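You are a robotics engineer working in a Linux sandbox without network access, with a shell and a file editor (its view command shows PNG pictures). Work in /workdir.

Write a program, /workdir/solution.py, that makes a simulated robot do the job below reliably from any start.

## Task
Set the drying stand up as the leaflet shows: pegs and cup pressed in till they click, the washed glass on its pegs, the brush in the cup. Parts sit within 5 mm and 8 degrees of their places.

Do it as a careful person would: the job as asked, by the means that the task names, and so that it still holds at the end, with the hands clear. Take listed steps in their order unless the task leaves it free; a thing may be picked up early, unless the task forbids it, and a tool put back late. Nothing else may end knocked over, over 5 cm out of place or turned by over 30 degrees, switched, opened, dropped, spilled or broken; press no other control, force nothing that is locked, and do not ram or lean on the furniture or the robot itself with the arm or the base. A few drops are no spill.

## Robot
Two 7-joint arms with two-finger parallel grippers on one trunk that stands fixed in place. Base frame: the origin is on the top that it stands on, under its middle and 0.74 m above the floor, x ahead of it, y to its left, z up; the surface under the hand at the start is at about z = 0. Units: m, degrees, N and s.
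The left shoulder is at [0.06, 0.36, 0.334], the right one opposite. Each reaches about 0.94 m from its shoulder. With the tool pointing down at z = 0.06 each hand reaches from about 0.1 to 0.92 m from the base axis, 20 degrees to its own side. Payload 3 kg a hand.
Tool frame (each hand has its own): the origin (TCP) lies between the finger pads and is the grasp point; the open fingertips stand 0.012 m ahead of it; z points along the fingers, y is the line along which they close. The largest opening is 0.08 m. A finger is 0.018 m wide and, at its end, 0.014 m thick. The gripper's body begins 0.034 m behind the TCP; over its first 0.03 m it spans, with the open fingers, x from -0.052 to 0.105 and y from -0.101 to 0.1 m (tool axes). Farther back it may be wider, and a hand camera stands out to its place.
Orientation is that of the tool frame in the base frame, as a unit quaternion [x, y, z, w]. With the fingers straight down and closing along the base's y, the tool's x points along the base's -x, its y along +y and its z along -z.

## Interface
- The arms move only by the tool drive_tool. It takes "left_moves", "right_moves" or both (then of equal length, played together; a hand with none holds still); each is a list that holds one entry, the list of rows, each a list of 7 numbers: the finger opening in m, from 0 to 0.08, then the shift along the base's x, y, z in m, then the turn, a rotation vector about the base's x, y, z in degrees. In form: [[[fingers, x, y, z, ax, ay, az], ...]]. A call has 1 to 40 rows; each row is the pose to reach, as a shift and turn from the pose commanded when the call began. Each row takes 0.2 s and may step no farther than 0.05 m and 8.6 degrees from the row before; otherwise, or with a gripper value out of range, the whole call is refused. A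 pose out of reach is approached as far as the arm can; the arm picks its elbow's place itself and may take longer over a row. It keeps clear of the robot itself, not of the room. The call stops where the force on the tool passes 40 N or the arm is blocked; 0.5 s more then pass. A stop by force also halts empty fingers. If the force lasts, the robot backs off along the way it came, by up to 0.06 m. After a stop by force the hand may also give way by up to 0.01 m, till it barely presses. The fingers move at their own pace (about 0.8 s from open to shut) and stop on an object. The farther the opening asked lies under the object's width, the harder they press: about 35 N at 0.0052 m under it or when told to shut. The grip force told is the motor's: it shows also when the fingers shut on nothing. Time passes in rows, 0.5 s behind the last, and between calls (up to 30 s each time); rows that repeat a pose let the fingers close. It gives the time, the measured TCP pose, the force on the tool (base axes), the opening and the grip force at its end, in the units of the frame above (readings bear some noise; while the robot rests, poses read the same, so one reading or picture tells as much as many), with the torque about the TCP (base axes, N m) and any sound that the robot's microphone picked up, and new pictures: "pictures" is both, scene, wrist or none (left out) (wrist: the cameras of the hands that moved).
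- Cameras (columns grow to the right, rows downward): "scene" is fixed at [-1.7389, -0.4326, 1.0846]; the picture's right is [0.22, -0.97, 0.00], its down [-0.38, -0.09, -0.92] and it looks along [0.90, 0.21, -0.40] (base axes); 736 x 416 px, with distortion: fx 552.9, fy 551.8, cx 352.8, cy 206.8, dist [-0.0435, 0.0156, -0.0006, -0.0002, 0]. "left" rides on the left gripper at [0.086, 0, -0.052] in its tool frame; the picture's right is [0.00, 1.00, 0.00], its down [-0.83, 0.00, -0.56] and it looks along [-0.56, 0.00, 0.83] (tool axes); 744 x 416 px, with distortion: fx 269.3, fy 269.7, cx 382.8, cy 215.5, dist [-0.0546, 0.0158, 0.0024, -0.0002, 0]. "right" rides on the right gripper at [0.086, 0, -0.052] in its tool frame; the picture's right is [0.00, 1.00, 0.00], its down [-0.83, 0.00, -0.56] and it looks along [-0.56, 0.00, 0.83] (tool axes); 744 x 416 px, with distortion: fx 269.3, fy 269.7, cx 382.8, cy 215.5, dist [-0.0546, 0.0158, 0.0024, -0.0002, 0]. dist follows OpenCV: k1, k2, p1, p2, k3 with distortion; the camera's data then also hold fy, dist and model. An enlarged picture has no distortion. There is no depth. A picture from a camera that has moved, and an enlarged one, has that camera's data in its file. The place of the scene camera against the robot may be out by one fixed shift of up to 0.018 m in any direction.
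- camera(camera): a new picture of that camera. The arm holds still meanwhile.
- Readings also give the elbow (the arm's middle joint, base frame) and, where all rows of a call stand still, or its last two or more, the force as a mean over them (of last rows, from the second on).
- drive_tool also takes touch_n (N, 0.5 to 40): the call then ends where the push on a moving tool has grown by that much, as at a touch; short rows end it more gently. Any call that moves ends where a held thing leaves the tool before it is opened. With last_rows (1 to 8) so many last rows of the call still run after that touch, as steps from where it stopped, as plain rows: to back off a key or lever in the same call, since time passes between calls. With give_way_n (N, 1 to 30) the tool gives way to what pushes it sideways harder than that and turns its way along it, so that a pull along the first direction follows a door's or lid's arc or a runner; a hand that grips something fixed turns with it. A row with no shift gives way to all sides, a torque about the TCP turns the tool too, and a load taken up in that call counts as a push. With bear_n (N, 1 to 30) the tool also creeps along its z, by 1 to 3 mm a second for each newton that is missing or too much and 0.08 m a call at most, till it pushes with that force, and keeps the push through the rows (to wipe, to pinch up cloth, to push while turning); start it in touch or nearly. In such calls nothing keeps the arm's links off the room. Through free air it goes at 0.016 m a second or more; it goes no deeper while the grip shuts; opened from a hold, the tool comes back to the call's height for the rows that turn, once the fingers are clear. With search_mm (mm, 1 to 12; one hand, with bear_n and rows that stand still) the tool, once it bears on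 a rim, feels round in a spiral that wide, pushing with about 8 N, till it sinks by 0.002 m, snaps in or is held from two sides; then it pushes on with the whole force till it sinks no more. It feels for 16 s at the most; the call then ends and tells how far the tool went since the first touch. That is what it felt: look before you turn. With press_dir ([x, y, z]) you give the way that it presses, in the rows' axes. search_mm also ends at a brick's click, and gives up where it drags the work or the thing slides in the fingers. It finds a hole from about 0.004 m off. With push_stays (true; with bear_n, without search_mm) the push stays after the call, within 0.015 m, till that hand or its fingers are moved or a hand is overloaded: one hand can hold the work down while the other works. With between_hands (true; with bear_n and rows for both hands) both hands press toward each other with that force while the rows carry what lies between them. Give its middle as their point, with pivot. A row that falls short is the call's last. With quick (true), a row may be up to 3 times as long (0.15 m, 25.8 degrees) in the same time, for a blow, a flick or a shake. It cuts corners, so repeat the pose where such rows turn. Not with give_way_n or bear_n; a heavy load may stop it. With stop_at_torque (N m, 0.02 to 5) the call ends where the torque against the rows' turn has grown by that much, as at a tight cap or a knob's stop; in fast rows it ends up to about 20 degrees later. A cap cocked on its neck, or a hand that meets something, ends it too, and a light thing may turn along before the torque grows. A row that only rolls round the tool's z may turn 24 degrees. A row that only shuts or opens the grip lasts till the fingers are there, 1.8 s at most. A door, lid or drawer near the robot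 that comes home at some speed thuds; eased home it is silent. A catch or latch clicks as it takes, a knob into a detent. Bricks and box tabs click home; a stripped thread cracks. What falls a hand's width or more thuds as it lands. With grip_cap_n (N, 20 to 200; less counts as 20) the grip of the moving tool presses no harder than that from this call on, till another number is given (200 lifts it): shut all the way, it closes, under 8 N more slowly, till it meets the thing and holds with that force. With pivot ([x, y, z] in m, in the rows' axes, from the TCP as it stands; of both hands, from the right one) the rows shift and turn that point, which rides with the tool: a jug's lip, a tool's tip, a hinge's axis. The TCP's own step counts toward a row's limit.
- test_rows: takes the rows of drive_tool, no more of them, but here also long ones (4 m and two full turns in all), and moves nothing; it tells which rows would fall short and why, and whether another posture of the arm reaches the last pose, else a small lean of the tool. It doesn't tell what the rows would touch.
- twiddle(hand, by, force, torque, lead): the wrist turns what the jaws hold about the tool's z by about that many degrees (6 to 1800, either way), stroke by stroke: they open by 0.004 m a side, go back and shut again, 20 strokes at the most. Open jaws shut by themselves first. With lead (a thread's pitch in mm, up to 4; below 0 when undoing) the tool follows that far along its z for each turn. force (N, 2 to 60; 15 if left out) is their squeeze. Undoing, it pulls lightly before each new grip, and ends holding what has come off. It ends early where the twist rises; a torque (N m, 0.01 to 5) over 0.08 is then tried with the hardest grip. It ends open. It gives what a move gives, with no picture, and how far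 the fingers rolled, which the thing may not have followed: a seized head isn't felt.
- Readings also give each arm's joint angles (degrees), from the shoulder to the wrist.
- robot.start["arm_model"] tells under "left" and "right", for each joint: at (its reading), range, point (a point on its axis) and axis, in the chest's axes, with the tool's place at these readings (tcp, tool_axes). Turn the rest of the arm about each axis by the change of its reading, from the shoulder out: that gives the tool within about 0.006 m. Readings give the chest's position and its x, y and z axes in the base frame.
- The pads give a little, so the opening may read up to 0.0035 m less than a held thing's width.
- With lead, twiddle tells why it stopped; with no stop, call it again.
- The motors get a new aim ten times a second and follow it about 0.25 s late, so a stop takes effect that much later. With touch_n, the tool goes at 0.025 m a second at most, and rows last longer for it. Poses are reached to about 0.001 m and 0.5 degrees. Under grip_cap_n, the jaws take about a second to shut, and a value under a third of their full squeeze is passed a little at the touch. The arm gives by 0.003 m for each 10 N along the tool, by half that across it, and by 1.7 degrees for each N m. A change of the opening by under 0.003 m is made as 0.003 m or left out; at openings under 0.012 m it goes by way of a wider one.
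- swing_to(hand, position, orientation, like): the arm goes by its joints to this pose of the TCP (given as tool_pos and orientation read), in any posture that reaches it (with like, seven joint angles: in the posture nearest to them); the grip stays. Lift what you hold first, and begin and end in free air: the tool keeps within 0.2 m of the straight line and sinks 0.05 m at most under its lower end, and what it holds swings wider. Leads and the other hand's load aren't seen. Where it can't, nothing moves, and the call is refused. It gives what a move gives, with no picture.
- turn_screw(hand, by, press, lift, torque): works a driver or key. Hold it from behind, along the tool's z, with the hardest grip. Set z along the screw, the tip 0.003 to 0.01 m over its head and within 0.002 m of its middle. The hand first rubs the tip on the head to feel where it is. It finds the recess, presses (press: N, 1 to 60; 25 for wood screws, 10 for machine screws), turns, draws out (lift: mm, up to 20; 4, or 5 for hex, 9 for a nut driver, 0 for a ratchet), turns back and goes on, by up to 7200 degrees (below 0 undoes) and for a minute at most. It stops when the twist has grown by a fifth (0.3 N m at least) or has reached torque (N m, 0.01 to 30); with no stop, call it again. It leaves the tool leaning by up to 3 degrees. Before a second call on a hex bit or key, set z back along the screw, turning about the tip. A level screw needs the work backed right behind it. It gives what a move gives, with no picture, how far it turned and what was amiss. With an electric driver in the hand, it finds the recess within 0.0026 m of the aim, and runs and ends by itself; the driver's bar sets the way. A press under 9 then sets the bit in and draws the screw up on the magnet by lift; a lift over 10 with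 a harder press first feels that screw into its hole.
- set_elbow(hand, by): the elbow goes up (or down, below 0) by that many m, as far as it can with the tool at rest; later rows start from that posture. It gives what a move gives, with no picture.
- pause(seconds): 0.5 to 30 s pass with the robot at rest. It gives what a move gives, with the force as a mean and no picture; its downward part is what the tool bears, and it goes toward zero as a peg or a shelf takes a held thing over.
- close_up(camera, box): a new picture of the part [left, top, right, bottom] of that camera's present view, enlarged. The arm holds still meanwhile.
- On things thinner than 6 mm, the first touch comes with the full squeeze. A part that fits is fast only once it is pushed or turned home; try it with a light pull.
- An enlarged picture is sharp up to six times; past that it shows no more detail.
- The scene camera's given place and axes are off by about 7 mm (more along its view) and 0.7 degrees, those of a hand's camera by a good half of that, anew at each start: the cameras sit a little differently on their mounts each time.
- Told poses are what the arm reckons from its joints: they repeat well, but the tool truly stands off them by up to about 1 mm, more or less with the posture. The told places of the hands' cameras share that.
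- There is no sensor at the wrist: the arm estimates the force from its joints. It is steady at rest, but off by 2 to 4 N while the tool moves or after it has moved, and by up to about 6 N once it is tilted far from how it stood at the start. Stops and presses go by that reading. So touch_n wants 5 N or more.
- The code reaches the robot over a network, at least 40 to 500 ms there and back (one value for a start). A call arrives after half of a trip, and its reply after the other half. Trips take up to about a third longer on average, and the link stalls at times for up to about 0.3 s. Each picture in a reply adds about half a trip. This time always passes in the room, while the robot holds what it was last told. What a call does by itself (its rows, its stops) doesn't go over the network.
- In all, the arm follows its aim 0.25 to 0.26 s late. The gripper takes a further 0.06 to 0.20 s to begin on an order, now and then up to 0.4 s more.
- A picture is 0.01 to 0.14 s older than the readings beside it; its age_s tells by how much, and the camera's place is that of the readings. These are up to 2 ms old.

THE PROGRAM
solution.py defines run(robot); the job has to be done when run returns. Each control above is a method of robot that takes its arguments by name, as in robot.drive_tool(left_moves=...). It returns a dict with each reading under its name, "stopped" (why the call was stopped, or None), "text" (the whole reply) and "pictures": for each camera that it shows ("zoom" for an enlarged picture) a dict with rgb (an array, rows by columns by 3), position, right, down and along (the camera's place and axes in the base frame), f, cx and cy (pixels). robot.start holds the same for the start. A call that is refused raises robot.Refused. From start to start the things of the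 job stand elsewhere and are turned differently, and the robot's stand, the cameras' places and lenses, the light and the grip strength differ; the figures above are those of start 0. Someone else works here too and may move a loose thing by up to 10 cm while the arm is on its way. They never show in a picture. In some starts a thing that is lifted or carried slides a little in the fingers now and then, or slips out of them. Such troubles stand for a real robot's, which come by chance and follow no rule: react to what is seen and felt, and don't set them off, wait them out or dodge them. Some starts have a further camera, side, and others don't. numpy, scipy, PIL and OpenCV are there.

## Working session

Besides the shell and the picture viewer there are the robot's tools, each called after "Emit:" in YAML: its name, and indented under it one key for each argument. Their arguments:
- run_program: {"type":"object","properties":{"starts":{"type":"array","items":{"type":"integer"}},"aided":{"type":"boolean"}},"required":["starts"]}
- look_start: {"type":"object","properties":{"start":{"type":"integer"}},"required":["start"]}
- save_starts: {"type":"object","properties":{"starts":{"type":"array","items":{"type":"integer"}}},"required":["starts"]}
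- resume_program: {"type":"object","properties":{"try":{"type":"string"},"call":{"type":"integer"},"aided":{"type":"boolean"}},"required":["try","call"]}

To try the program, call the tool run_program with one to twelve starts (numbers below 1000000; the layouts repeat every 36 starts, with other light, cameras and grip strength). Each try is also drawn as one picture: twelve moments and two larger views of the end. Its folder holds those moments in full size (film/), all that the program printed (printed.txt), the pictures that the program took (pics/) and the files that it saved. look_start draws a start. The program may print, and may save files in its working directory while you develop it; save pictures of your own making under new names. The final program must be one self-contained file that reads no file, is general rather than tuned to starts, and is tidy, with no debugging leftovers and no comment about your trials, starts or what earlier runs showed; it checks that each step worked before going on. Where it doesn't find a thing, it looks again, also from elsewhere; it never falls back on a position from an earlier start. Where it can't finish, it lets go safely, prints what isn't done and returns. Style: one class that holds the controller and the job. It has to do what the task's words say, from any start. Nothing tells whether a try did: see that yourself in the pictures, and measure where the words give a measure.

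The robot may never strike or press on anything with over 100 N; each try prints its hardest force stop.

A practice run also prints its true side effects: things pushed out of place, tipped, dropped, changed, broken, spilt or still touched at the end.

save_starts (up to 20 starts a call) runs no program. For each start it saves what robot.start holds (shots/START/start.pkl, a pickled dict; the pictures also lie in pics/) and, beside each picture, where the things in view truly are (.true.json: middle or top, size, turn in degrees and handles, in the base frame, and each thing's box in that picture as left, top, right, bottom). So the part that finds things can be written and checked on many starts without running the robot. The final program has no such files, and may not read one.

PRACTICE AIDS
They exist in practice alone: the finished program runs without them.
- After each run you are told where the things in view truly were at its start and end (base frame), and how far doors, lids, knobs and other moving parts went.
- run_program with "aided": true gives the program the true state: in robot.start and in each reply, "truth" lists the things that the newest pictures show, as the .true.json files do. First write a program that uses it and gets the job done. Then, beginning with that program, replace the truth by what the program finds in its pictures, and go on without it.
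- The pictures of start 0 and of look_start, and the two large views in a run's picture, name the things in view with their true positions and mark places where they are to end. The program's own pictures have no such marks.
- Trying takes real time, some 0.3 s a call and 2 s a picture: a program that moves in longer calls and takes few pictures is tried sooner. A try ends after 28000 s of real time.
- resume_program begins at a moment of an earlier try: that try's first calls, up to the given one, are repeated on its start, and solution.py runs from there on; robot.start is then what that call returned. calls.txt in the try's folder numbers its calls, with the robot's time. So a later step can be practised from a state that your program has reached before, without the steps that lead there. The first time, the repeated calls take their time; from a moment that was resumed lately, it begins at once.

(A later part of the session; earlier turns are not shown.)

```bash
cd /workdir; cat > tab2.py <<'E'
import json,glob,pickle,sys
import numpy as np
from PIL import Image, ImageDraw
W=Image.new('RGB',(6*330,6*230),'white')
d=ImageDraw.Draw(W)
col={'black':'black','blue':'blue','green':'green','long':'gray','orange':'orange','pink':'magenta','purple':'purple','red':'red','short':'gold'}
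from collections import Counter
for s in range(36):
    th={}
    for f in glob.glob(f'shots/{s}/pics/*.true.json'):
        for t in json.load(open(f))['things']:
            th[(t['name'],tuple(t['centre']))]=t
    ox,oy=(s%6)*330,(s//6)*230
    def P(x,y): return (ox+165-y*280,oy+220-x*280)
    d.text((ox+3,oy+3),str(s),fill='black')
    d.rectangle([ox,oy,ox+329,oy+229],outline='black')
    odd=[]
    for k,t in sorted(th.items()):
        n=t['name'];c=t['centre']
        if n in('blue work board','drying stand leaflet','slate drying base'):
            a=np.radians(t['yaw']);u=np.array([np.cos(a),np.sin(a)]);v=np.array([-u[1],u[0]])
            pts=[P(*(np.array(c[:2])+i*u*t['size'][0]/2+j*v*t['size'][1]/2)) for i,j in((1,1),(1,-1),(-1,-1),(-1,1))]
            d.polygon(pts,outline='steelblue')
            if n[0]=='s': base=t
        else:
            p=P(*c[:2]);r=4
            if t['tilt']>5: d.rectangle([p[0]-r,p[1]-r,p[0]+r,p[1]+r],fill=col.get(n.split()[0],'cyan'))
            else: d.ellipse([p[0]-r,p[1]-r,p[0]+r,p[1]+r],outline=col.get(n.split()[0],'cyan'),width=2)
            if ('glass' in n or 'stem brush' in n) and t['tilt']>2: odd.append((n.split()[0],t['tilt'],c))
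            elif ('peg' in n or 'cup' in n) and (t['tilt']<80 or t['tilt']>103): odd.append((n.split()[0],t['tilt'],c[2]))
    print(s,len(th),base['centre'],base['yaw'],odd)
W.save('layouts.png')
E
python3 tab2.py; awk '{print $1,$2,$3}' tab.txt | grep -v == | sort | uniq -c
```

```text
0 14 [0.305, 0.052, 0.021] -90.0 []
1 15 [0.355, 0.002, 0.021] -90.0 [('purple', 90, [0.161, -0.219, 0.012]), ('short', 43, 0.024)]
2 15 [0.355, 0.002, 0.021] -90.0 [('purple', 90, [0.45, -0.388, 0.012]), ('short', 113, 0.014)]
3 15 [0.305, -0.048, 0.021] -90.0 []
4 15 [0.355, -0.098, 0.021] -90.0 [('short', 114, 0.014), ('short', 42, 0.024)]
5 15 [0.355, 0.002, 0.021] -90.0 [('short', 114, 0.014)]
6 14 [0.305, -0.048, 0.021] -90.0 [('black', 74, 0.017), ('pink', 106, [0.444, -0.459, 0.013])]
7 15 [0.355, -0.098, 0.021] -90.0 [('pink', 29, [0.519, -0.471, 0.028])]
8 15 [0.355, 0.002, 0.021] -90.0 [('black', 63, 0.019)]
9 15 [0.355, 0.002, 0.021] -90.0 []
10 15 [0.355, -0.098, 0.021] -90.0 [('long', 111, 0.019), ('short', 114, 0.014)]
11 15 [0.355, -0.048, 0.021] -90.0 [('purple', 90, [0.474, -0.441, 0.012]), ('short', 114, 0.014)]
12 14 [0.355, -0.048, 0.021] -90.0 [('purple', 90, [0.389, -0.341, 0.012])]
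13 15 [0.355, -0.098, 0.021] -90.0 [('long', 111, 0.019)]
14 15 [0.355, 0.002, 0.021] -90.0 [('short', 43, 0.024)]
15 15 [0.355, -0.148, 0.021] -90.0 []
16 15 [0.355, 0.002, 0.021] -90.0 []
17 15 [0.355, -0.098, 0.021] -90.0 []
18 15 [0.355, -0.098, 0.021] -90.0 [('short', 114, 0.014)]
19 15 [0.305, 0.002, 0.021] -90.0 []
20 15 [0.355, -0.098, 0.021] -90.0 []
21 15 [0.355, 0.002, 0.021] -90.0 [('short', 113, 0.014)]
22 15 [0.355, -0.098, 0.021] -90.0 [('orange', 90, [0.277, -0.508, 0.014])]
23 15 [0.355, 0.102, 0.021] -90.0 []
24 15 [0.305, -0.048, 0.021] -90.0 [('orange', 90, [0.364, -0.461, 0.014]), ('pink', 106, [0.195, -0.455, 0.013])]
25 15 [0.355, 0.052, 0.021] -90.0 []
26 15 [0.305, 0.052, 0.021] -90.0 [('pink', 106, [0.113, -0.215, 0.013]), ('short', 43, 0.024), ('short', 114, 0.014)]
27 15 [0.355, 0.002, 0.021] -90.0 [('black', 73, 0.017), ('orange', 90, [0.153, -0.165, 0.014]), ('short', 114, 0.014), ('short', 43, 0.035)]
28 14 [0.355, 0.002, 0.021] -90.0 [('short', 113, 0.025)]
29 15 [0.355, -0.098, 0.021] -90.0 [('purple', 90, [0.384, -0.495, 0.012]), ('short', 43, 0.035)]
30 15 [0.355, 0.002, 0.021] -90.0 [('black', 64, 0.019), ('blue', 95, [0.159, -0.235, 0.012]), ('pink', 30, [0.532, -0.371, 0.028]), ('short', 113, 0.014)]
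31 15 [0.355, 0.002, 0.021] -90.0 [('long', 111, 0.019), ('short', 114, 0.025)]
32 15 [0.355, -0.098, 0.021] -90.0 []
33 13 [0.355, 0.102, 0.021] -90.0 []
34 15 [0.355, -0.098, 0.021] -90.0 [('orange', 103, [0.282, -0.52, 0.012])]
35 15 [0.355, -0.098, 0.021] -90.0 [('pink', 25, [0.319, -0.474, 0.027])]
     36 black brush cup
     35 blue glass mouth
     36 blue work board
     36 drying stand leaflet
     36 green glass downstem
     70 long white peg
     35 orange glass bowl
     36 pink glass bowl
     35 purple glass reducer
     36 red stem brush
    108 short yellow peg
     35 slate drying base
```

View /workdir/layouts.png

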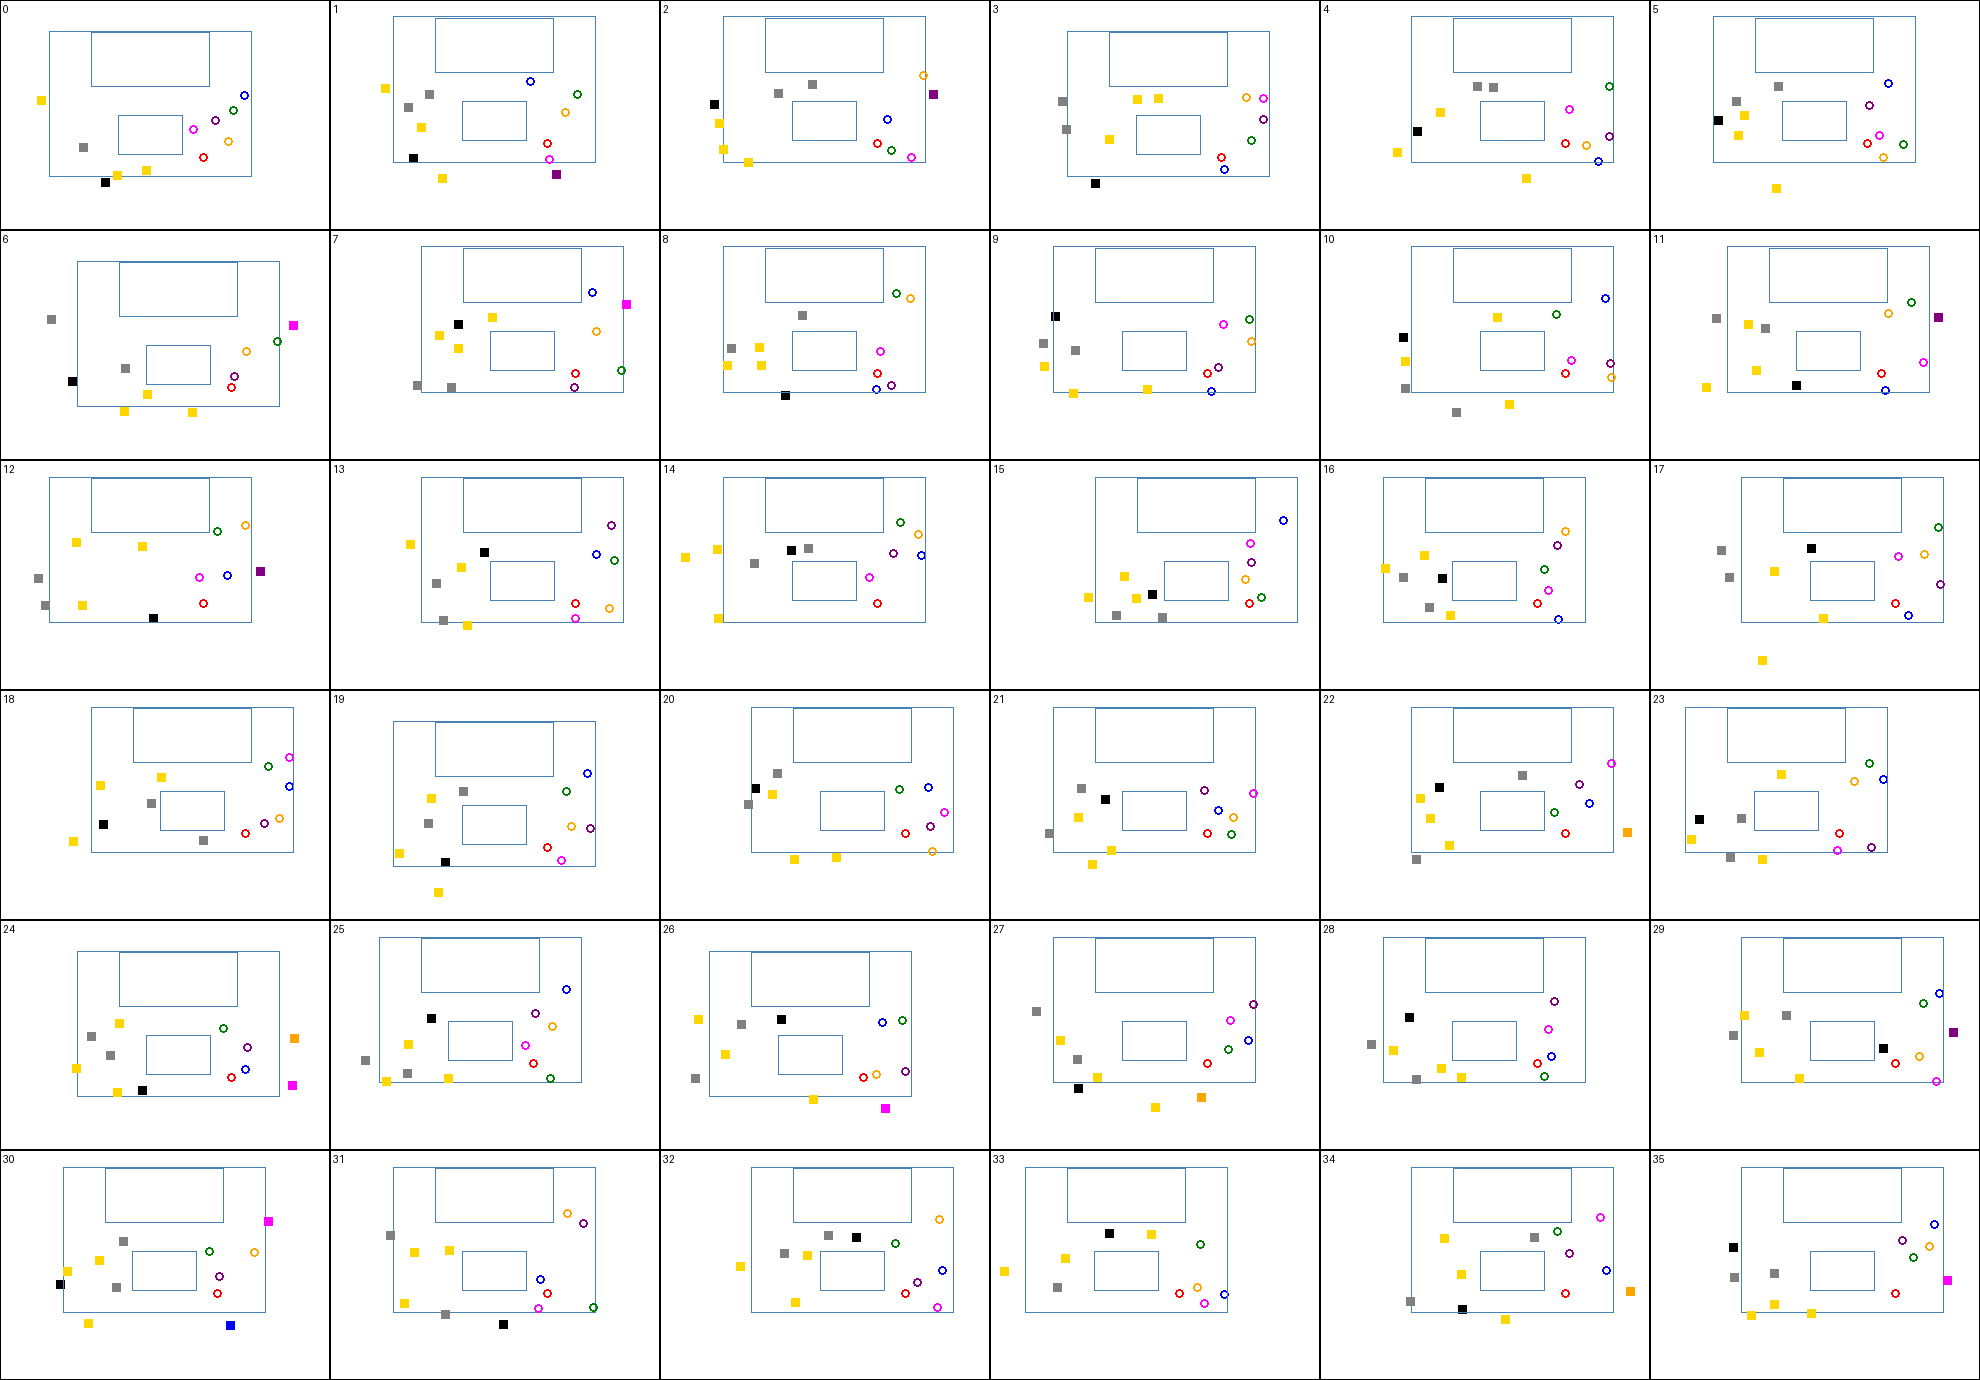

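```bash
cd /workdir; cat > lib.py <<'E'
import numpy as np, pickle
from scipy.spatial.transform import Rotation as Rot
from PIL import Image
DOWN=np.array([[-1.,0,0],[0,1,0],[0,0,-1]])
def Rz(d): return Rot.from_euler('z',d,degrees=True).as_matrix()
def Ry(d): return Rot.from_euler('y',d,degrees=True).as_matrix()
def Rx(d): return Rot.from_euler('x',d,degrees=True).as_matrix()
class Bot:
    def __init__(s,robot):
        s.r=robot; s.last=robot.start; s.n=0
        s.p={h:np.array(s.last[h+'_tool_pos']) for h in('left','right')}
        s.R={h:Rot.from_quat(s.last[h+'_orientation']).as_matrix() for h in('left','right')}
        s.w={h:s.last[h+'_gripper_width'] for h in('left','right')}
    def rows(s,h,p,R,w,step=0.045,ang=8):
        dp=np.array(p)-s.p[h]; rv=Rot.from_matrix(R@s.R[h].T).as_rotvec(degrees=True)
        n=int(max(1,np.ceil(np.linalg.norm(dp)/step),np.ceil(np.linalg.norm(rv)/ang)))
        return [[float(w),*map(float,dp*i/n),*map(float,rv*i/n)] for i in range(1,n+1)]
    def go(s,h,p=None,R=None,w=None,step=0.045,ang=8,hold=0,**kw):
        p=s.p[h] if p is None else np.array(p,float); R=s.R[h] if R is None else R; w=s.w[h] if w is None else w
        rows=s.rows(h,p,R,w,step,ang); rows+= [rows[-1]]*hold
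        o=s.r.drive_tool(**{h+'_moves':[rows]},**kw); s.last=o; s.w[h]=w
        pm=np.array(o[h+'_tool_pos']);Rm=Rot.from_quat(o[h+'_orientation']).as_matrix()
        print(h,'go',np.round(p,4),'got',pm,'angerr',round(Rot.from_matrix(Rm@R.T).magnitude()*57.3,2),o['stopped'],o[h+'_joint angles'],'F',o[h+'_ft_force'],'w',o[h+'_gripper_width'])
        if o['stopped'] or np.linalg.norm(pm-p)>0.004: s.p[h]=pm; s.R[h]=Rm; print(o['text'])
        else: s.p[h]=p; s.R[h]=R
        return o
    def shot(s,cam,name,box=None):
        o=s.r.close_up(camera=cam,box=box) if box else s.r.camera(camera=cam)
        pic=o['pictures']['zoom' if box else cam]
        pickle.dump((pic,o.get('truth')),open(name+'.pkl','wb')); Image.fromarray(pic['rgb']).save(name+'.png')
        return o
E
cat > ex1.py <<'E'
def run(robot):
    b=Bot(robot)
    T=robot.start['truth']; print(type(T), T if len(str(T))<600 else str(T)[:600])
    things=T if isinstance(T,list) else T['things']
    base=[t for t in things if t['name']=='blue work board'][0]['centre']
    bx,by=base[0]-0.11,base[1]
    b.go('right',[0.35,-0.45,0.35])
    b.go('left',[bx+0.05,by,0.33],DOWN)
    b.go('left',[bx+0.05,by,0.27],Ry(-25)@DOWN)
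    o=b.shot('left','leaf'); print(o['text'])
    o=b.shot('left','leafz',[220,60,540,300]); print(o['text']); print({k:v for k,v in o['pictures']['zoom'].items() if k!='rgb'},o['pictures']['zoom']['rgb'].shape)
    b.go('left',[bx+0.05,by,0.2],Ry(34)@DOWN)
    b.shot('left','base')
    b.shot('left','basez',[250,100,520,330])
E
cat lib.py ex1.py > solution.py
```

```text
(no output)
```

Emit:
run_program:
  starts: [1]
  aided: true

```text
start 1: the program ran to its end; ended at 12 s after 8 calls; force stops 0; side effects: none; picture: runs/004_start1/film.png
truly, at the start (base frame, m): green glass downstem middle [0.447, -0.293, 0.057], turned 121.0 degrees; blue glass mouth tube middle [0.495, -0.128, 0.054], turned -96.0 degrees; orange glass bowl middle [0.383, -0.252, 0.035], turned 100.0 degrees; purple glass reducer middle [0.161, -0.219, 0.012], turned 92.0 degrees; pink glass bowl middle [0.217, -0.195, 0.034], turned 91.0 degrees; red stem brush middle [0.275, -0.188, 0.075], turned -90.0 degrees; long white peg middle [0.447, 0.233, 0.024], turned 106.0 degrees; long white peg middle [0.402, 0.31, 0.024], turned -145.0 degrees; short yellow peg middle [0.332, 0.262, 0.03], turned -86.0 degrees; short yellow peg middle [0.149, 0.186, 0.024], turned 87.0 degrees; short yellow peg middle [0.468, 0.391, 0.019], turned -169.0 degrees; black brush cup middle [0.219, 0.291, 0.024], turned 100.0 degrees; drying stand leaflet middle [0.622, 0.002, 0.144], turned -90.0 degrees; blue work board middle [0.465, 0.002, 0.021], turned -90.0 degrees; slate drying base middle [0.355, 0.002, 0.021], turned -90.0 degrees
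truly, at the end (base frame, m): green glass downstem middle [0.447, -0.293, 0.057], turned 121.0 degrees; blue glass mouth tube middle [0.495, -0.128, 0.054], turned -96.0 degrees; orange glass bowl middle [0.383, -0.252, 0.035], turned 100.0 degrees; purple glass reducer middle [0.161, -0.219, 0.012], turned 92.0 degrees; pink glass bowl middle [0.217, -0.195, 0.034], turned 91.0 degrees; red stem brush middle [0.275, -0.188, 0.075], turned -90.0 degrees; long white peg middle [0.447, 0.233, 0.024], turned 106.0 degrees; long white peg middle [0.402, 0.31, 0.024], turned -145.0 degrees; short yellow peg middle [0.332, 0.262, 0.03], turned -86.0 degrees; short yellow peg middle [0.149, 0.186, 0.024], turned 87.0 degrees; short yellow peg middle [0.468, 0.391, 0.019], turned -169.0 degrees; black brush cup middle [0.219, 0.291, 0.024], turned 100.0 degrees; slate drying base middle [0.355, 0.002, 0.021], turned -90.0 degrees; blue work board middle [0.465, 0.002, 0.021], turned -90.0 degrees; drying stand leaflet middle [0.622, 0.002, 0.144], turned -90.0 degrees
<class 'list'> [{'name': 'green glass downstem', 'centre': [0.447, -0.293, 0.057], 'size': [0.025, 0.025, 0.092], 'yaw': 121.0, 'tilt': 0, 'foot_top_z': [0.011, 0.103]}, {'name': 'blue glass mouth tube', 'centre': [0.495, -0.128, 0.054], 'size': [0.032, 0.032, 0.086], 'yaw': -96.0, 'tilt': 0, 'foot_top_z': [0.011, 0.097]}, {'name': 'orange glass bowl', 'centre': [0.383, -0.252, 0.035], 'size': [0.03, 0.03, 0.048], 'yaw': 100.0, 'tilt': 0, 'foot_top_z': [0.011, 0.059]}, {'name': 'purple glass reducer', 'centre': [0.161, -0.219, 0.012], 'size': [0.025, 0.025, 0.05], 'yaw': 92.0, 'tilt': 90, 'foot_top_z': [-0.0
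right go [ 0.35 -0.45  0.35] got [ 0.3506 -0.4499  0.3495] angerr 0.0 None [-5.9, -47.2, -9.8, 156.5, -7.6, 70.4, -10.0] F [0.9, 0.8, -0.1] w 0.08
left go [0.405 0.002 0.33 ] got [0.4045 0.0017 0.33  ] angerr 0.28 None [24.6, -8.9, 20.8, 128.4, 3.4, 60.0, 43.5] F [-0.1, 1.4, 0.0] w 0.08
left go [0.405 0.002 0.27 ] got [0.4048 0.0016 0.2697] angerr 0.17 None [19.0, -10.9, 29.8, 144.6, -26.3, 30.7, 70.1] F [-0.1, 0.4, 1.6] w 0.08
taken
1.69 times; it has an f, cx and cy of its own
{'position': array([0.3047, 0.0018, 0.2808]), 'right': array([ 0.0028,  1.    , -0.0011]), 'down': array([ 5.126e-01, -6.000e-04,  8.586e-01]), 'along': array([ 0.8586, -0.003 , -0.5126]), 'f': 454.0, 'cx': 376.7, 'cy': 272.0, 'age_s': 0.019} (417, 744, 3)
left go [0.405 0.002 0.2  ] got [0.4049 0.0014 0.2002] angerr 0.14 None [18.6, 17.5, 21.2, 116.3, 15.7, 74.7, 32.5] F [-0.4, 0.6, 0.9] w 0.08
```

```bash
cd /workdir; ls -R runs/004_start1; cat runs/004_start1/calls.txt
```

```text
runs/004_start1:
base.pkl
base.png
basez.pkl
basez.png
calls.txt
film
film.png
leaf.pkl
leaf.png
leafz.pkl
leafz.png
pics
printed.txt
solution.py

runs/004_start1/film:
00_0s.png
01_0s.png
02_0s.png
03_7s.png
04_7s.png
05_7s.png
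06_7s.png
07_7s.png
08_7s.png
09_12s.png
10_12s.png
11_12s.png

runs/004_start1/pics:
000_left.json
000_left.png
000_right.json
000_right.png
000_scene.json
000_scene.png
000_side.json
000_side.png
005_left.json
005_left.png
006_zoom.json
006_zoom.png
008_left.json
008_left.png
009_zoom.json
009_zoom.png
1 2.8 s drive_tool
2 4.7 s drive_tool
3 6.5 s drive_tool
4 6.9 s camera
5 7.6 s close_up
6 10.4 s drive_tool
7 10.7 s camera
8 11.4 s close_up
```

View /workdir/runs/004_start1/film.png

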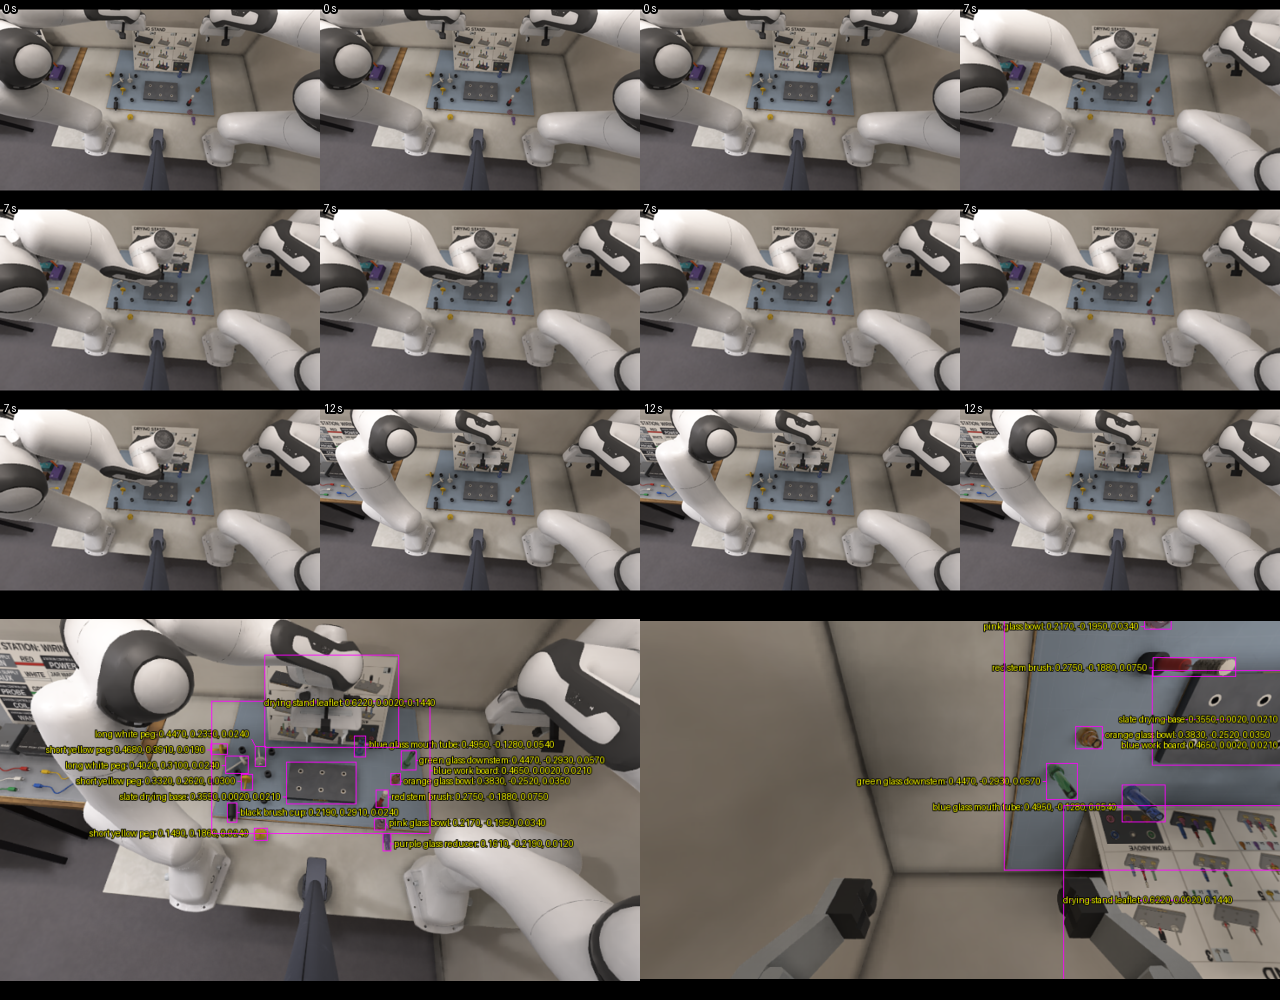

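```bash
cd /workdir/runs/004_start1; python3 -c "
from PIL import Image
ims=[Image.open(n+'.png').rotate(180) for n in ('leaf','leafz','base','basez')]
W=Image.new('RGB',(1488,834))
for i,m in enumerate(ims): W.paste(m,((i%2)*744,(i//2)*417))
W.save('/workdir/v.png')"
```

```text
(no output)
```

View /workdir/v.png

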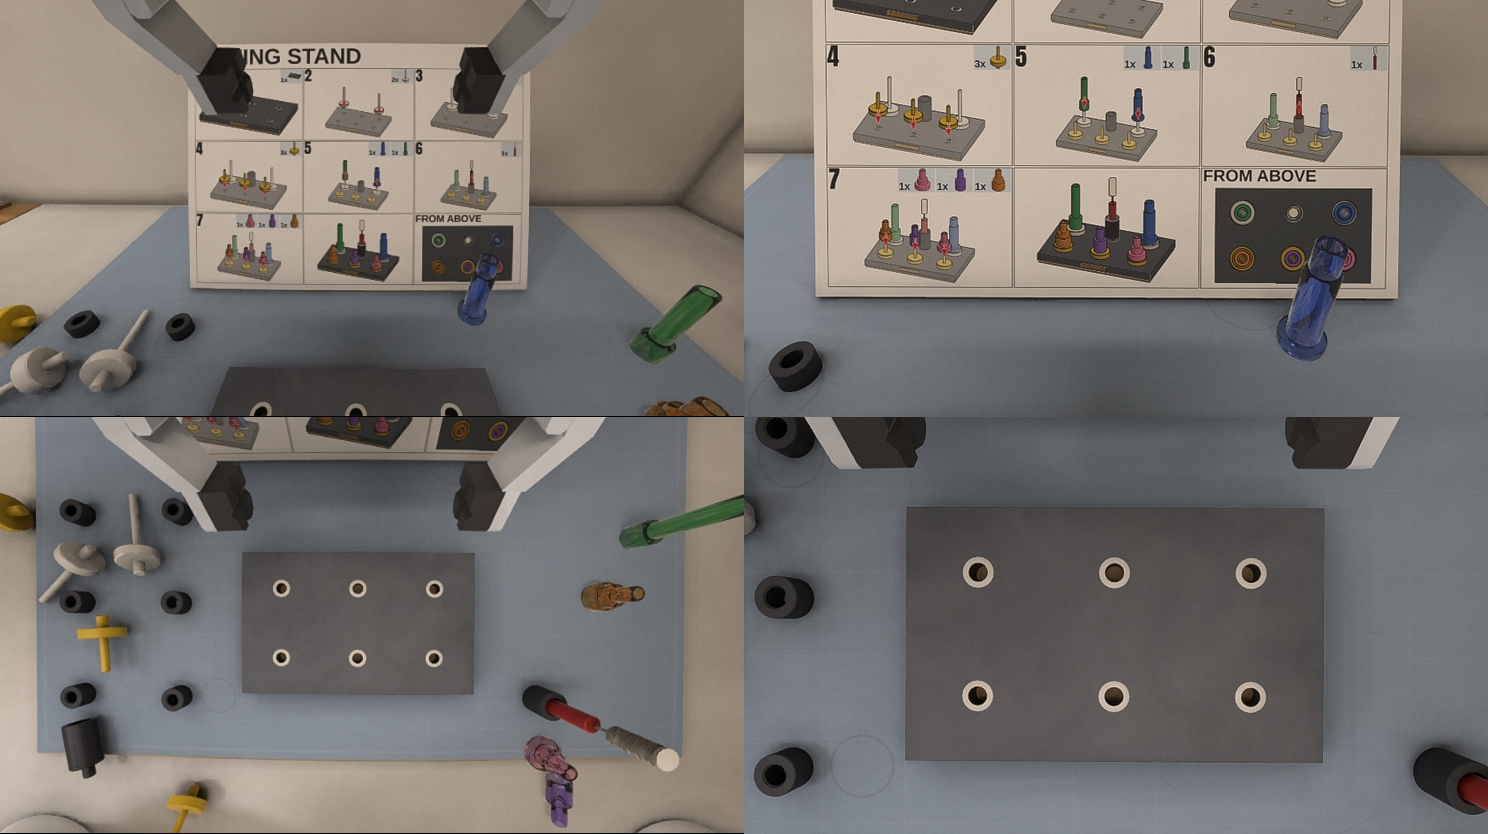

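```bash
cd /workdir; cat >> lib.py <<'E'
CAMP=np.array([0.086,0,-0.052]); CAMA=np.array([-0.5639,0,0.8259])
def project(pic,X):
    X=np.atleast_2d(X)-pic['position']
    z=X@pic['along']; x=X@pic['right']/z; y=X@pic['down']/z
    if pic.get('dist') is not None:
        k1,k2,p1,p2,k3=pic['dist']; r2=x*x+y*y; g=1+k1*r2+k2*r2**2+k3*r2**3
        x,y=x*g+2*p1*x*y+p2*(r2+2*x*x), y*g+p1*(r2+2*y*y)+2*p2*x*y
    return np.stack([pic['cx']+pic['f']*x,pic['cy']+pic.get('fy',pic['f'])*y],-1)
def look_pose(target,dist,pitch=34,yaw=0):
    R=Rz(yaw)@Ry(pitch)@DOWN
    c=np.array(target)-dist*(R@CAMA)
    return c-R@CAMP,R
def zoom_at(b,h,pic,X,half,name):
    uv=project(pic,X)[0]; d=(np.array(X)-pic['position'])@pic['along']; r=half*pic['f']/d
    r=max(r,35)
    box=[uv[0]-r*744/416,uv[1]-r,uv[0]+r*744/416,uv[1]+r]
    box=[int(max(0,box[0])),int(max(0,box[1])),int(min(744,box[2])),int(min(416,box[3]))]
    o=b.shot(h,name,box); print(name,box,o['text'])
E
cat > ex2.py <<'E'
def run(robot):
    b=Bot(robot)
    things=robot.start['truth']
    base=[t for t in things if t['name']=='blue work board'][0]['centre']
    bx,by=base[0]-0.11,base[1]
    b.go('right',[0.35,-0.45,0.35])
    b.go('left',[bx+0.05,by,0.33],DOWN)
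    b.go('left',[bx+0.05,by,0.30],Ry(-35)@DOWN)
    o=b.shot('left','leaf')
    for i,(l,t) in enumerate([(l,t) for t in (95,165,235) for l in (215,325,435)]):
        b.shot('left','leafz%d'%i,[l-12,t-20,l+128,t+59])
    b.go('left',[bx,by+0.2,0.30],DOWN)
    k=0
    for t in things:
        if 'peg' in t['name'] or 'cup' in t['name']:
            p,R=look_pose(t['centre'],0.2)
            b.go('left',p,R); pic=b.shot('left','top%d'%k)['pictures']['left']
            zoom_at(b,'left',pic,t['centre'],0.055 if 'long' in t['name'] else 0.04,'topz%d'%k); k+=1
    b.go('left',[0.35,0.4,0.35],DOWN)
    for t in things:
        if 'glass' in t['name'] or 'stem brush' in t['name']:
            p,R=look_pose(t['centre'],0.26,34 if t['tilt']>45 else -20, 0 if t['centre'][0]>0.3 or t['tilt']>45 else 60)
            b.go('right',p+[0,0,0.05],R);b.go('right',p,R); pic=b.shot('right','top%d'%k)['pictures']['right']
            zoom_at(b,'right',pic,t['centre'],t['size'][2]*0.55,'topz%d'%k); k+=1
E
cat lib.py ex2.py > solution.py
```

```text
(no output)
```

Emit:
run_program:
  starts: [1]
  aided: true

```text
start 1: the program crashed; ended at 57 s after 49 calls; force stops 0; side effects: pressed on wallx- with the arm or base; picture: runs/005_start1/film.png
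truly, at the start (base frame, m): green glass downstem middle [0.447, -0.293, 0.057], turned 121.0 degrees; blue glass mouth tube middle [0.495, -0.128, 0.054], turned -96.0 degrees; orange glass bowl middle [0.383, -0.252, 0.035], turned 100.0 degrees; purple glass reducer middle [0.161, -0.219, 0.012], turned 92.0 degrees; pink glass bowl middle [0.217, -0.195, 0.034], turned 91.0 degrees; red stem brush middle [0.275, -0.188, 0.075], turned -90.0 degrees; long white peg middle [0.447, 0.233, 0.024], turned 106.0 degrees; long white peg middle [0.402, 0.31, 0.024], turned -145.0 degrees; short yellow peg middle [0.332, 0.262, 0.03], turned -86.0 degrees; short yellow peg middle [0.149, 0.186, 0.024], turned 87.0 degrees; short yellow peg middle [0.468, 0.391, 0.019], turned -169.0 degrees; black brush cup middle [0.219, 0.291, 0.024], turned 100.0 degrees; drying stand leaflet middle [0.622, 0.002, 0.144], turned -90.0 degrees; blue work board middle [0.465, 0.002, 0.021], turned -90.0 degrees; slate drying base middle [0.355, 0.002, 0.021], turned -90.0 degrees
truly, at the end (base frame, m): green glass downstem middle [0.447, -0.293, 0.057], turned 121.0 degrees; blue glass mouth tube middle [0.495, -0.128, 0.054], turned -96.0 degrees; orange glass bowl middle [0.383, -0.252, 0.035], turned 100.0 degrees; purple glass reducer middle [0.161, -0.219, 0.012], turned 92.0 degrees; pink glass bowl middle [0.217, -0.195, 0.034], turned 91.0 degrees; red stem brush middle [0.275, -0.188, 0.075], turned -90.0 degrees; long white peg middle [0.447, 0.233, 0.024], turned 106.0 degrees; long white peg middle [0.402, 0.31, 0.024], turned -145.0 degrees; short yellow peg middle [0.332, 0.262, 0.03], turned -86.0 degrees; short yellow peg middle [0.149, 0.186, 0.024], turned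 87.0 degrees; short yellow peg middle [0.468, 0.391, 0.019], turned -169.0 degrees; black brush cup middle [0.219, 0.291, 0.024], turned 100.0 degrees; slate drying base middle [0.355, 0.002, 0.021], turned -90.0 degrees
]
head pan, tilt: [5.0, 64.7]
hardest press of base, trunk or arm so far: 410 N
stops so far: 7
stopped in row 1 (right hand): the arm was blocked (forearm on something outside); the commanded pose is now the measured one
right go [ 0.2017 -0.219   0.1808] got [ 0.334  -0.3682  0.2707] angerr 44.95 stopped in row 1 (right hand): the arm was blocked (forearm on something outside); the commanded pose is now the measured one [30.7, -67.3, -35.7, 174.5, -43.5, 64.0, 32.8] F [2.7, 2.0, -0.2] w 0.08
time_s: 56.1
left_tool_pos: [0.3512, 0.3997, 0.35]
left_orientation: [0.001, 1.0, -0.002, -0.001]
left_ft_force: [-1.3, -0.4, 0.2]
left_wrist_torque: [0.08, -0.18, -0.26]
left_gripper_width: 0.08
left_grip_force: 0.0
left_joint angles: [11.2, -50.9, -16.4, 157.5, -13.1, 72.8, 4.6]
left_elbow: [-0.1269, 0.4211, 0.5952]
right_tool_pos: [0.334, -0.3682, 0.2707]
right_orientation: [0.017, 0.995, -0.028, 0.094]
right_ft_force: [2.7, 2.0, -0.2]
right_wrist_torque: [-0.22, 0.32, 0.06]
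right_gripper_width: 0.08
right_grip_force: 0.1
right_joint angles: [30.7, -67.3, -35.7, 174.5, -43.5, 64.0, 32.8]
right_elbow: [-0.1438, -0.5371, 0.518]
right joints allow a turn about the tool's z of: [80.0, -260.0]
the right forearm leant on something, up to 42 N
chest position: [0.0, 0.0001, 0.3339]
chest axes: [[1.0, 0.0, -0.0002], [0.0, 1.0, -0.0004], [0.0002, 0.0004, 1.0]]
head pan, tilt: [5.0, 64.7]
hardest press of base, trunk or arm so far: 410 N
stops so far: 8
stopped in row 1 (right hand): the arm was blocked (forearm on something outside); the commanded pose is now the measured one
Traceback (most recent call last):
  File "solution.py", line 73, in run
    zoom_at(b,'right',pic,t['centre'],t['size'][2]*0.55,'topz%d'%k); k+=1
    ~~~~~~~^^^^^^^^^^^^^^^^^^^^^^^^^^^^^^^^^^^^^^^^^^^^^^^^^^^^^^^^
  File "solution.py", line 49, in zoom_at
    o=b.shot(h,name,box); print(name,box,o['text'])
  File "solution.py", line 28, in shot
    o=s.r.close_up(camera=cam,box=box) if box else s.r.camera(camera=cam)
      ~~~~~~~~~~~~^^^^^^^^^^^^^^^^^^^^
Refused: -269 is not a number from 0 to 416
```

```bash
cd /workdir; cat > mont.py <<'E'
import sys
from PIL import Image
# usage: mont.py out cols scale rot files...
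out,cols,sc,rot=sys.argv[1],int(sys.argv[2]),float(sys.argv[3]),int(sys.argv[4])
ims=[Image.open(f).convert('RGB').rotate(rot,expand=True) for f in sys.argv[5:]]
ims=[m.resize((int(m.width*sc),int(m.height*sc)),Image.LANCZOS) for m in ims]
w=max(m.width for m in ims);h=max(m.height for m in ims)
W=Image.new('RGB',(w*cols,h*((len(ims)+cols-1)//cols)))
for i,m in enumerate(ims): W.paste(m,((i%cols)*w,(i//cols)*h))
W.save(out)
E
d=$(ls -d runs/*_start1 | tail -1); python3 mont.py v.png 3 0.8 180 $d/leafz{8,7,6,5,4,3,2,1,0}.png;  python3 mont.py v2.png 3 0.9 180 $d/topz{0,1,2,3,4,5,6,7,8,9,10,11}.png
```

```text
Traceback (most recent call last):
  File "/workdir/mont.py", line 5, in <module>
    ims=[Image.open(f).convert('RGB').rotate(rot,expand=True) for f in sys.argv[5:]]
         ~~~~~~~~~~^^^
    fp = builtins.open(filename, "rb")
FileNotFoundError: [Errno 2] No such file or directory: 'runs/005_start1/topz9.png'
```

```bash
cd /workdir; grep -E " go |stopped|leant|hardest" runs/005_start1/printed.txt | cut -c1-330 | head -50;  d=runs/005_start1; python3 mont.py v.png 3 0.8 180 $d/leafz{8,7,6,5,4,3,2,1,0}.png;  python3 mont.py v2.png 3 0.9 180 $d/topz{0,1,2,3,4,5,6,7,8}.png
```

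```text
right go [ 0.35 -0.45  0.35] got [ 0.3506 -0.4499  0.3495] angerr 0.0 None [-5.9, -47.2, -9.8, 156.5, -7.6, 70.4, -10.0] F [0.9, 0.8, -0.1] w 0.08
left go [0.405 0.002 0.33 ] got [0.4045 0.0017 0.33  ] angerr 0.28 None [24.6, -8.9, 20.8, 128.4, 3.4, 60.0, 43.5] F [-0.1, 1.4, 0.0] w 0.08
left go [0.405 0.002 0.3  ] got [0.4047 0.002  0.3006] angerr 0.14 None [14.0, -16.7, 35.5, 146.1, -35.9, 29.2, 79.2] F [0.2, 0.6, 1.0] w 0.08
left go [0.355 0.202 0.3  ] got [0.3541 0.2015 0.3   ] angerr 0.38 None [30.5, -37.3, -2.2, 158.5, -1.3, 58.6, 29.3] F [-0.5, -0.2, 0.7] w 0.08
left go [0.4881 0.233  0.1328] got [0.4878 0.2325 0.1325] angerr 0.27 None [25.7, 20.1, -12.5, 122.2, 11.8, 72.2, 5.4] F [-0.5, -1.3, 0.0] w 0.08
left go [0.4431 0.31   0.1328] got [0.4424 0.3098 0.1325] angerr 0.31 None [22.3, 12.2, -16.1, 134.5, 6.8, 67.7, 0.8] F [-0.7, 0.0, -0.9] w 0.08
left go [0.3731 0.262  0.1388] got [0.3732 0.2621 0.1386] angerr 0.36 None [26.2, 2.7, -12.4, 146.3, 8.7, 64.3, 7.4] F [0.3, 0.7, 1.1] w 0.08
left go [0.1901 0.186  0.1328] got [0.1898 0.1863 0.1321] angerr 0.47 None [38.9, -17.1, 0.8, 171.2, 25.3, 55.8, 19.6] F [-0.6, 1.0, -1.1] w 0.08
left go [0.5091 0.391  0.1278] got [0.5094 0.3915 0.1274] angerr 0.12 None [16.6, 22.4, -20.6, 120.7, 5.3, 72.4, -8.0] F [-1.8, -0.6, 0.7] w 0.08
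left go [0.2601 0.291  0.1328] got [0.2598 0.2912 0.1326] angerr 0.21 None [25.4, -14.1, -12.9, 167.4, 5.1, 59.4, 9.8] F [0.1, -0.4, -0.6] w 0.08
left go [0.35 0.4  0.35] got [0.3509 0.4003 0.351 ] angerr 0.26 None [11.2, -50.8, -16.4, 157.3, -13.1, 73.0, 4.6] F [-1.5, 0.3, -0.2] w 0.08
right go [ 0.3344 -0.293   0.2392] got [ 0.3364 -0.3604  0.2748] angerr 8.39 stopped in row 4 (right hand): the arm was blocked (forearm on something outside); the commanded pose is now the measured one [30.8, -67.5, -35.3, 174.6, -41.8, 62.3, 31.7] F [1.6, 0.8, 0.4] w 0.08
the right forearm leant on something, up to 415 N
hardest press of base, trunk or arm so far: 410 N
stopped in row 4 (right hand): the arm was blocked (forearm on something outside); the commanded pose is now the measured one
right go [ 0.3344 -0.293   0.1892] got [ 0.3362 -0.3612  0.2746] angerr 8.43 stopped in row 1 (right hand): the arm was blocked (forearm on something outside); the commanded pose is now the measured one [30.8, -67.5, -35.4, 174.6, -42.0, 62.5, 31.9] F [2.5, 0.3, -0.2] w 0.08
the right forearm leant on something, up to 39 N
hardest press of base, trunk or arm so far: 410 N
stopped in row 1 (right hand): the arm was blocked (forearm on something outside); the commanded pose is now the measured one
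right go [ 0.3824 -0.128   0.2362] got [ 0.3361 -0.3627  0.2739] angerr 8.76 stopped in row 1 (right hand): the arm was blocked (forearm on something outside); the commanded pose is now the measured one [30.8, -67.4, -35.5, 174.5, -42.3, 62.7, 32.0] F [2.0, -0.4, 0.1] w 0.08
the right forearm leant on something, up to 46 N
hardest press of base, trunk or arm so far: 410 N
stopped in row 1 (right hand): the arm was blocked (forearm on something outside); the commanded pose is now the measured one
right go [ 0.3824 -0.128   0.1862] got [ 0.3358 -0.3635  0.2733] angerr 8.89 stopped in row 1 (right hand): the arm was blocked (forearm on something outside); the commanded pose is now the measured one [30.8, -67.4, -35.5, 174.5, -42.5, 62.9, 32.2] F [1.8, 0.6, -0.2] w 0.08
the right forearm leant on something, up to 47 N
hardest press of base, trunk or arm so far: 410 N
stopped in row 1 (right hand): the arm was blocked (forearm on something outside); the commanded pose is now the measured one
right go [ 0.2704 -0.252   0.2172] got [ 0.3352 -0.3649  0.2727] angerr 9.25 stopped in row 1 (right hand): the arm was blocked (forearm on something outside); the commanded pose is now the measured one [30.8, -67.4, -35.6, 174.5, -42.8, 63.3, 32.4] F [0.8, 0.9, 1.3] w 0.08
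the right forearm leant on something, up to 47 N
hardest press of base, trunk or arm so far: 410 N
stopped in row 1 (right hand): the arm was blocked (forearm on something outside); the commanded pose is now the measured one
right go [ 0.2704 -0.252   0.1672] got [ 0.3344 -0.366   0.2715] angerr 9.47 stopped in row 1 (right hand): the arm was blocked (forearm on something outside); the commanded pose is now the measured one [30.8, -67.3, -35.6, 174.6, -43.1, 63.5, 32.5] F [1.0, 1.4, 1.8] w 0.08
the right forearm leant on something, up to 49 N
hardest press of base, trunk or arm so far: 410 N
stopped in row 1 (right hand): the arm was blocked (forearm on something outside); the commanded pose is now the measured one
right go [ 0.2017 -0.219   0.2308] got [ 0.3342 -0.3672  0.2714] angerr 45.17 stopped in row 1 (right hand): the arm was blocked (forearm on something outside); the commanded pose is now the measured one [30.7, -67.4, -35.7, 174.5, -43.3, 63.8, 32.7] F [2.3, 1.1, 0.8] w 0.08
the right forearm leant on something, up to 34 N
hardest press of base, trunk or arm so far: 410 N
stopped in row 1 (right hand): the arm was blocked (forearm on something outside); the commanded pose is now the measured one
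right go [ 0.2017 -0.219   0.1808] got [ 0.334  -0.3682  0.2707] angerr 44.95 stopped in row 1 (right hand): the arm was blocked (forearm on something outside); the commanded pose is now the measured one [30.7, -67.3, -35.7, 174.5, -43.5, 64.0, 32.8] F [2.7, 2.0, -0.2] w 0.08
the right forearm leant on something, up to 42 N
hardest press of base, trunk or arm so far: 410 N
stopped in row 1 (right hand): the arm was blocked (forearm on something outside); the commanded pose is now the measured one
```

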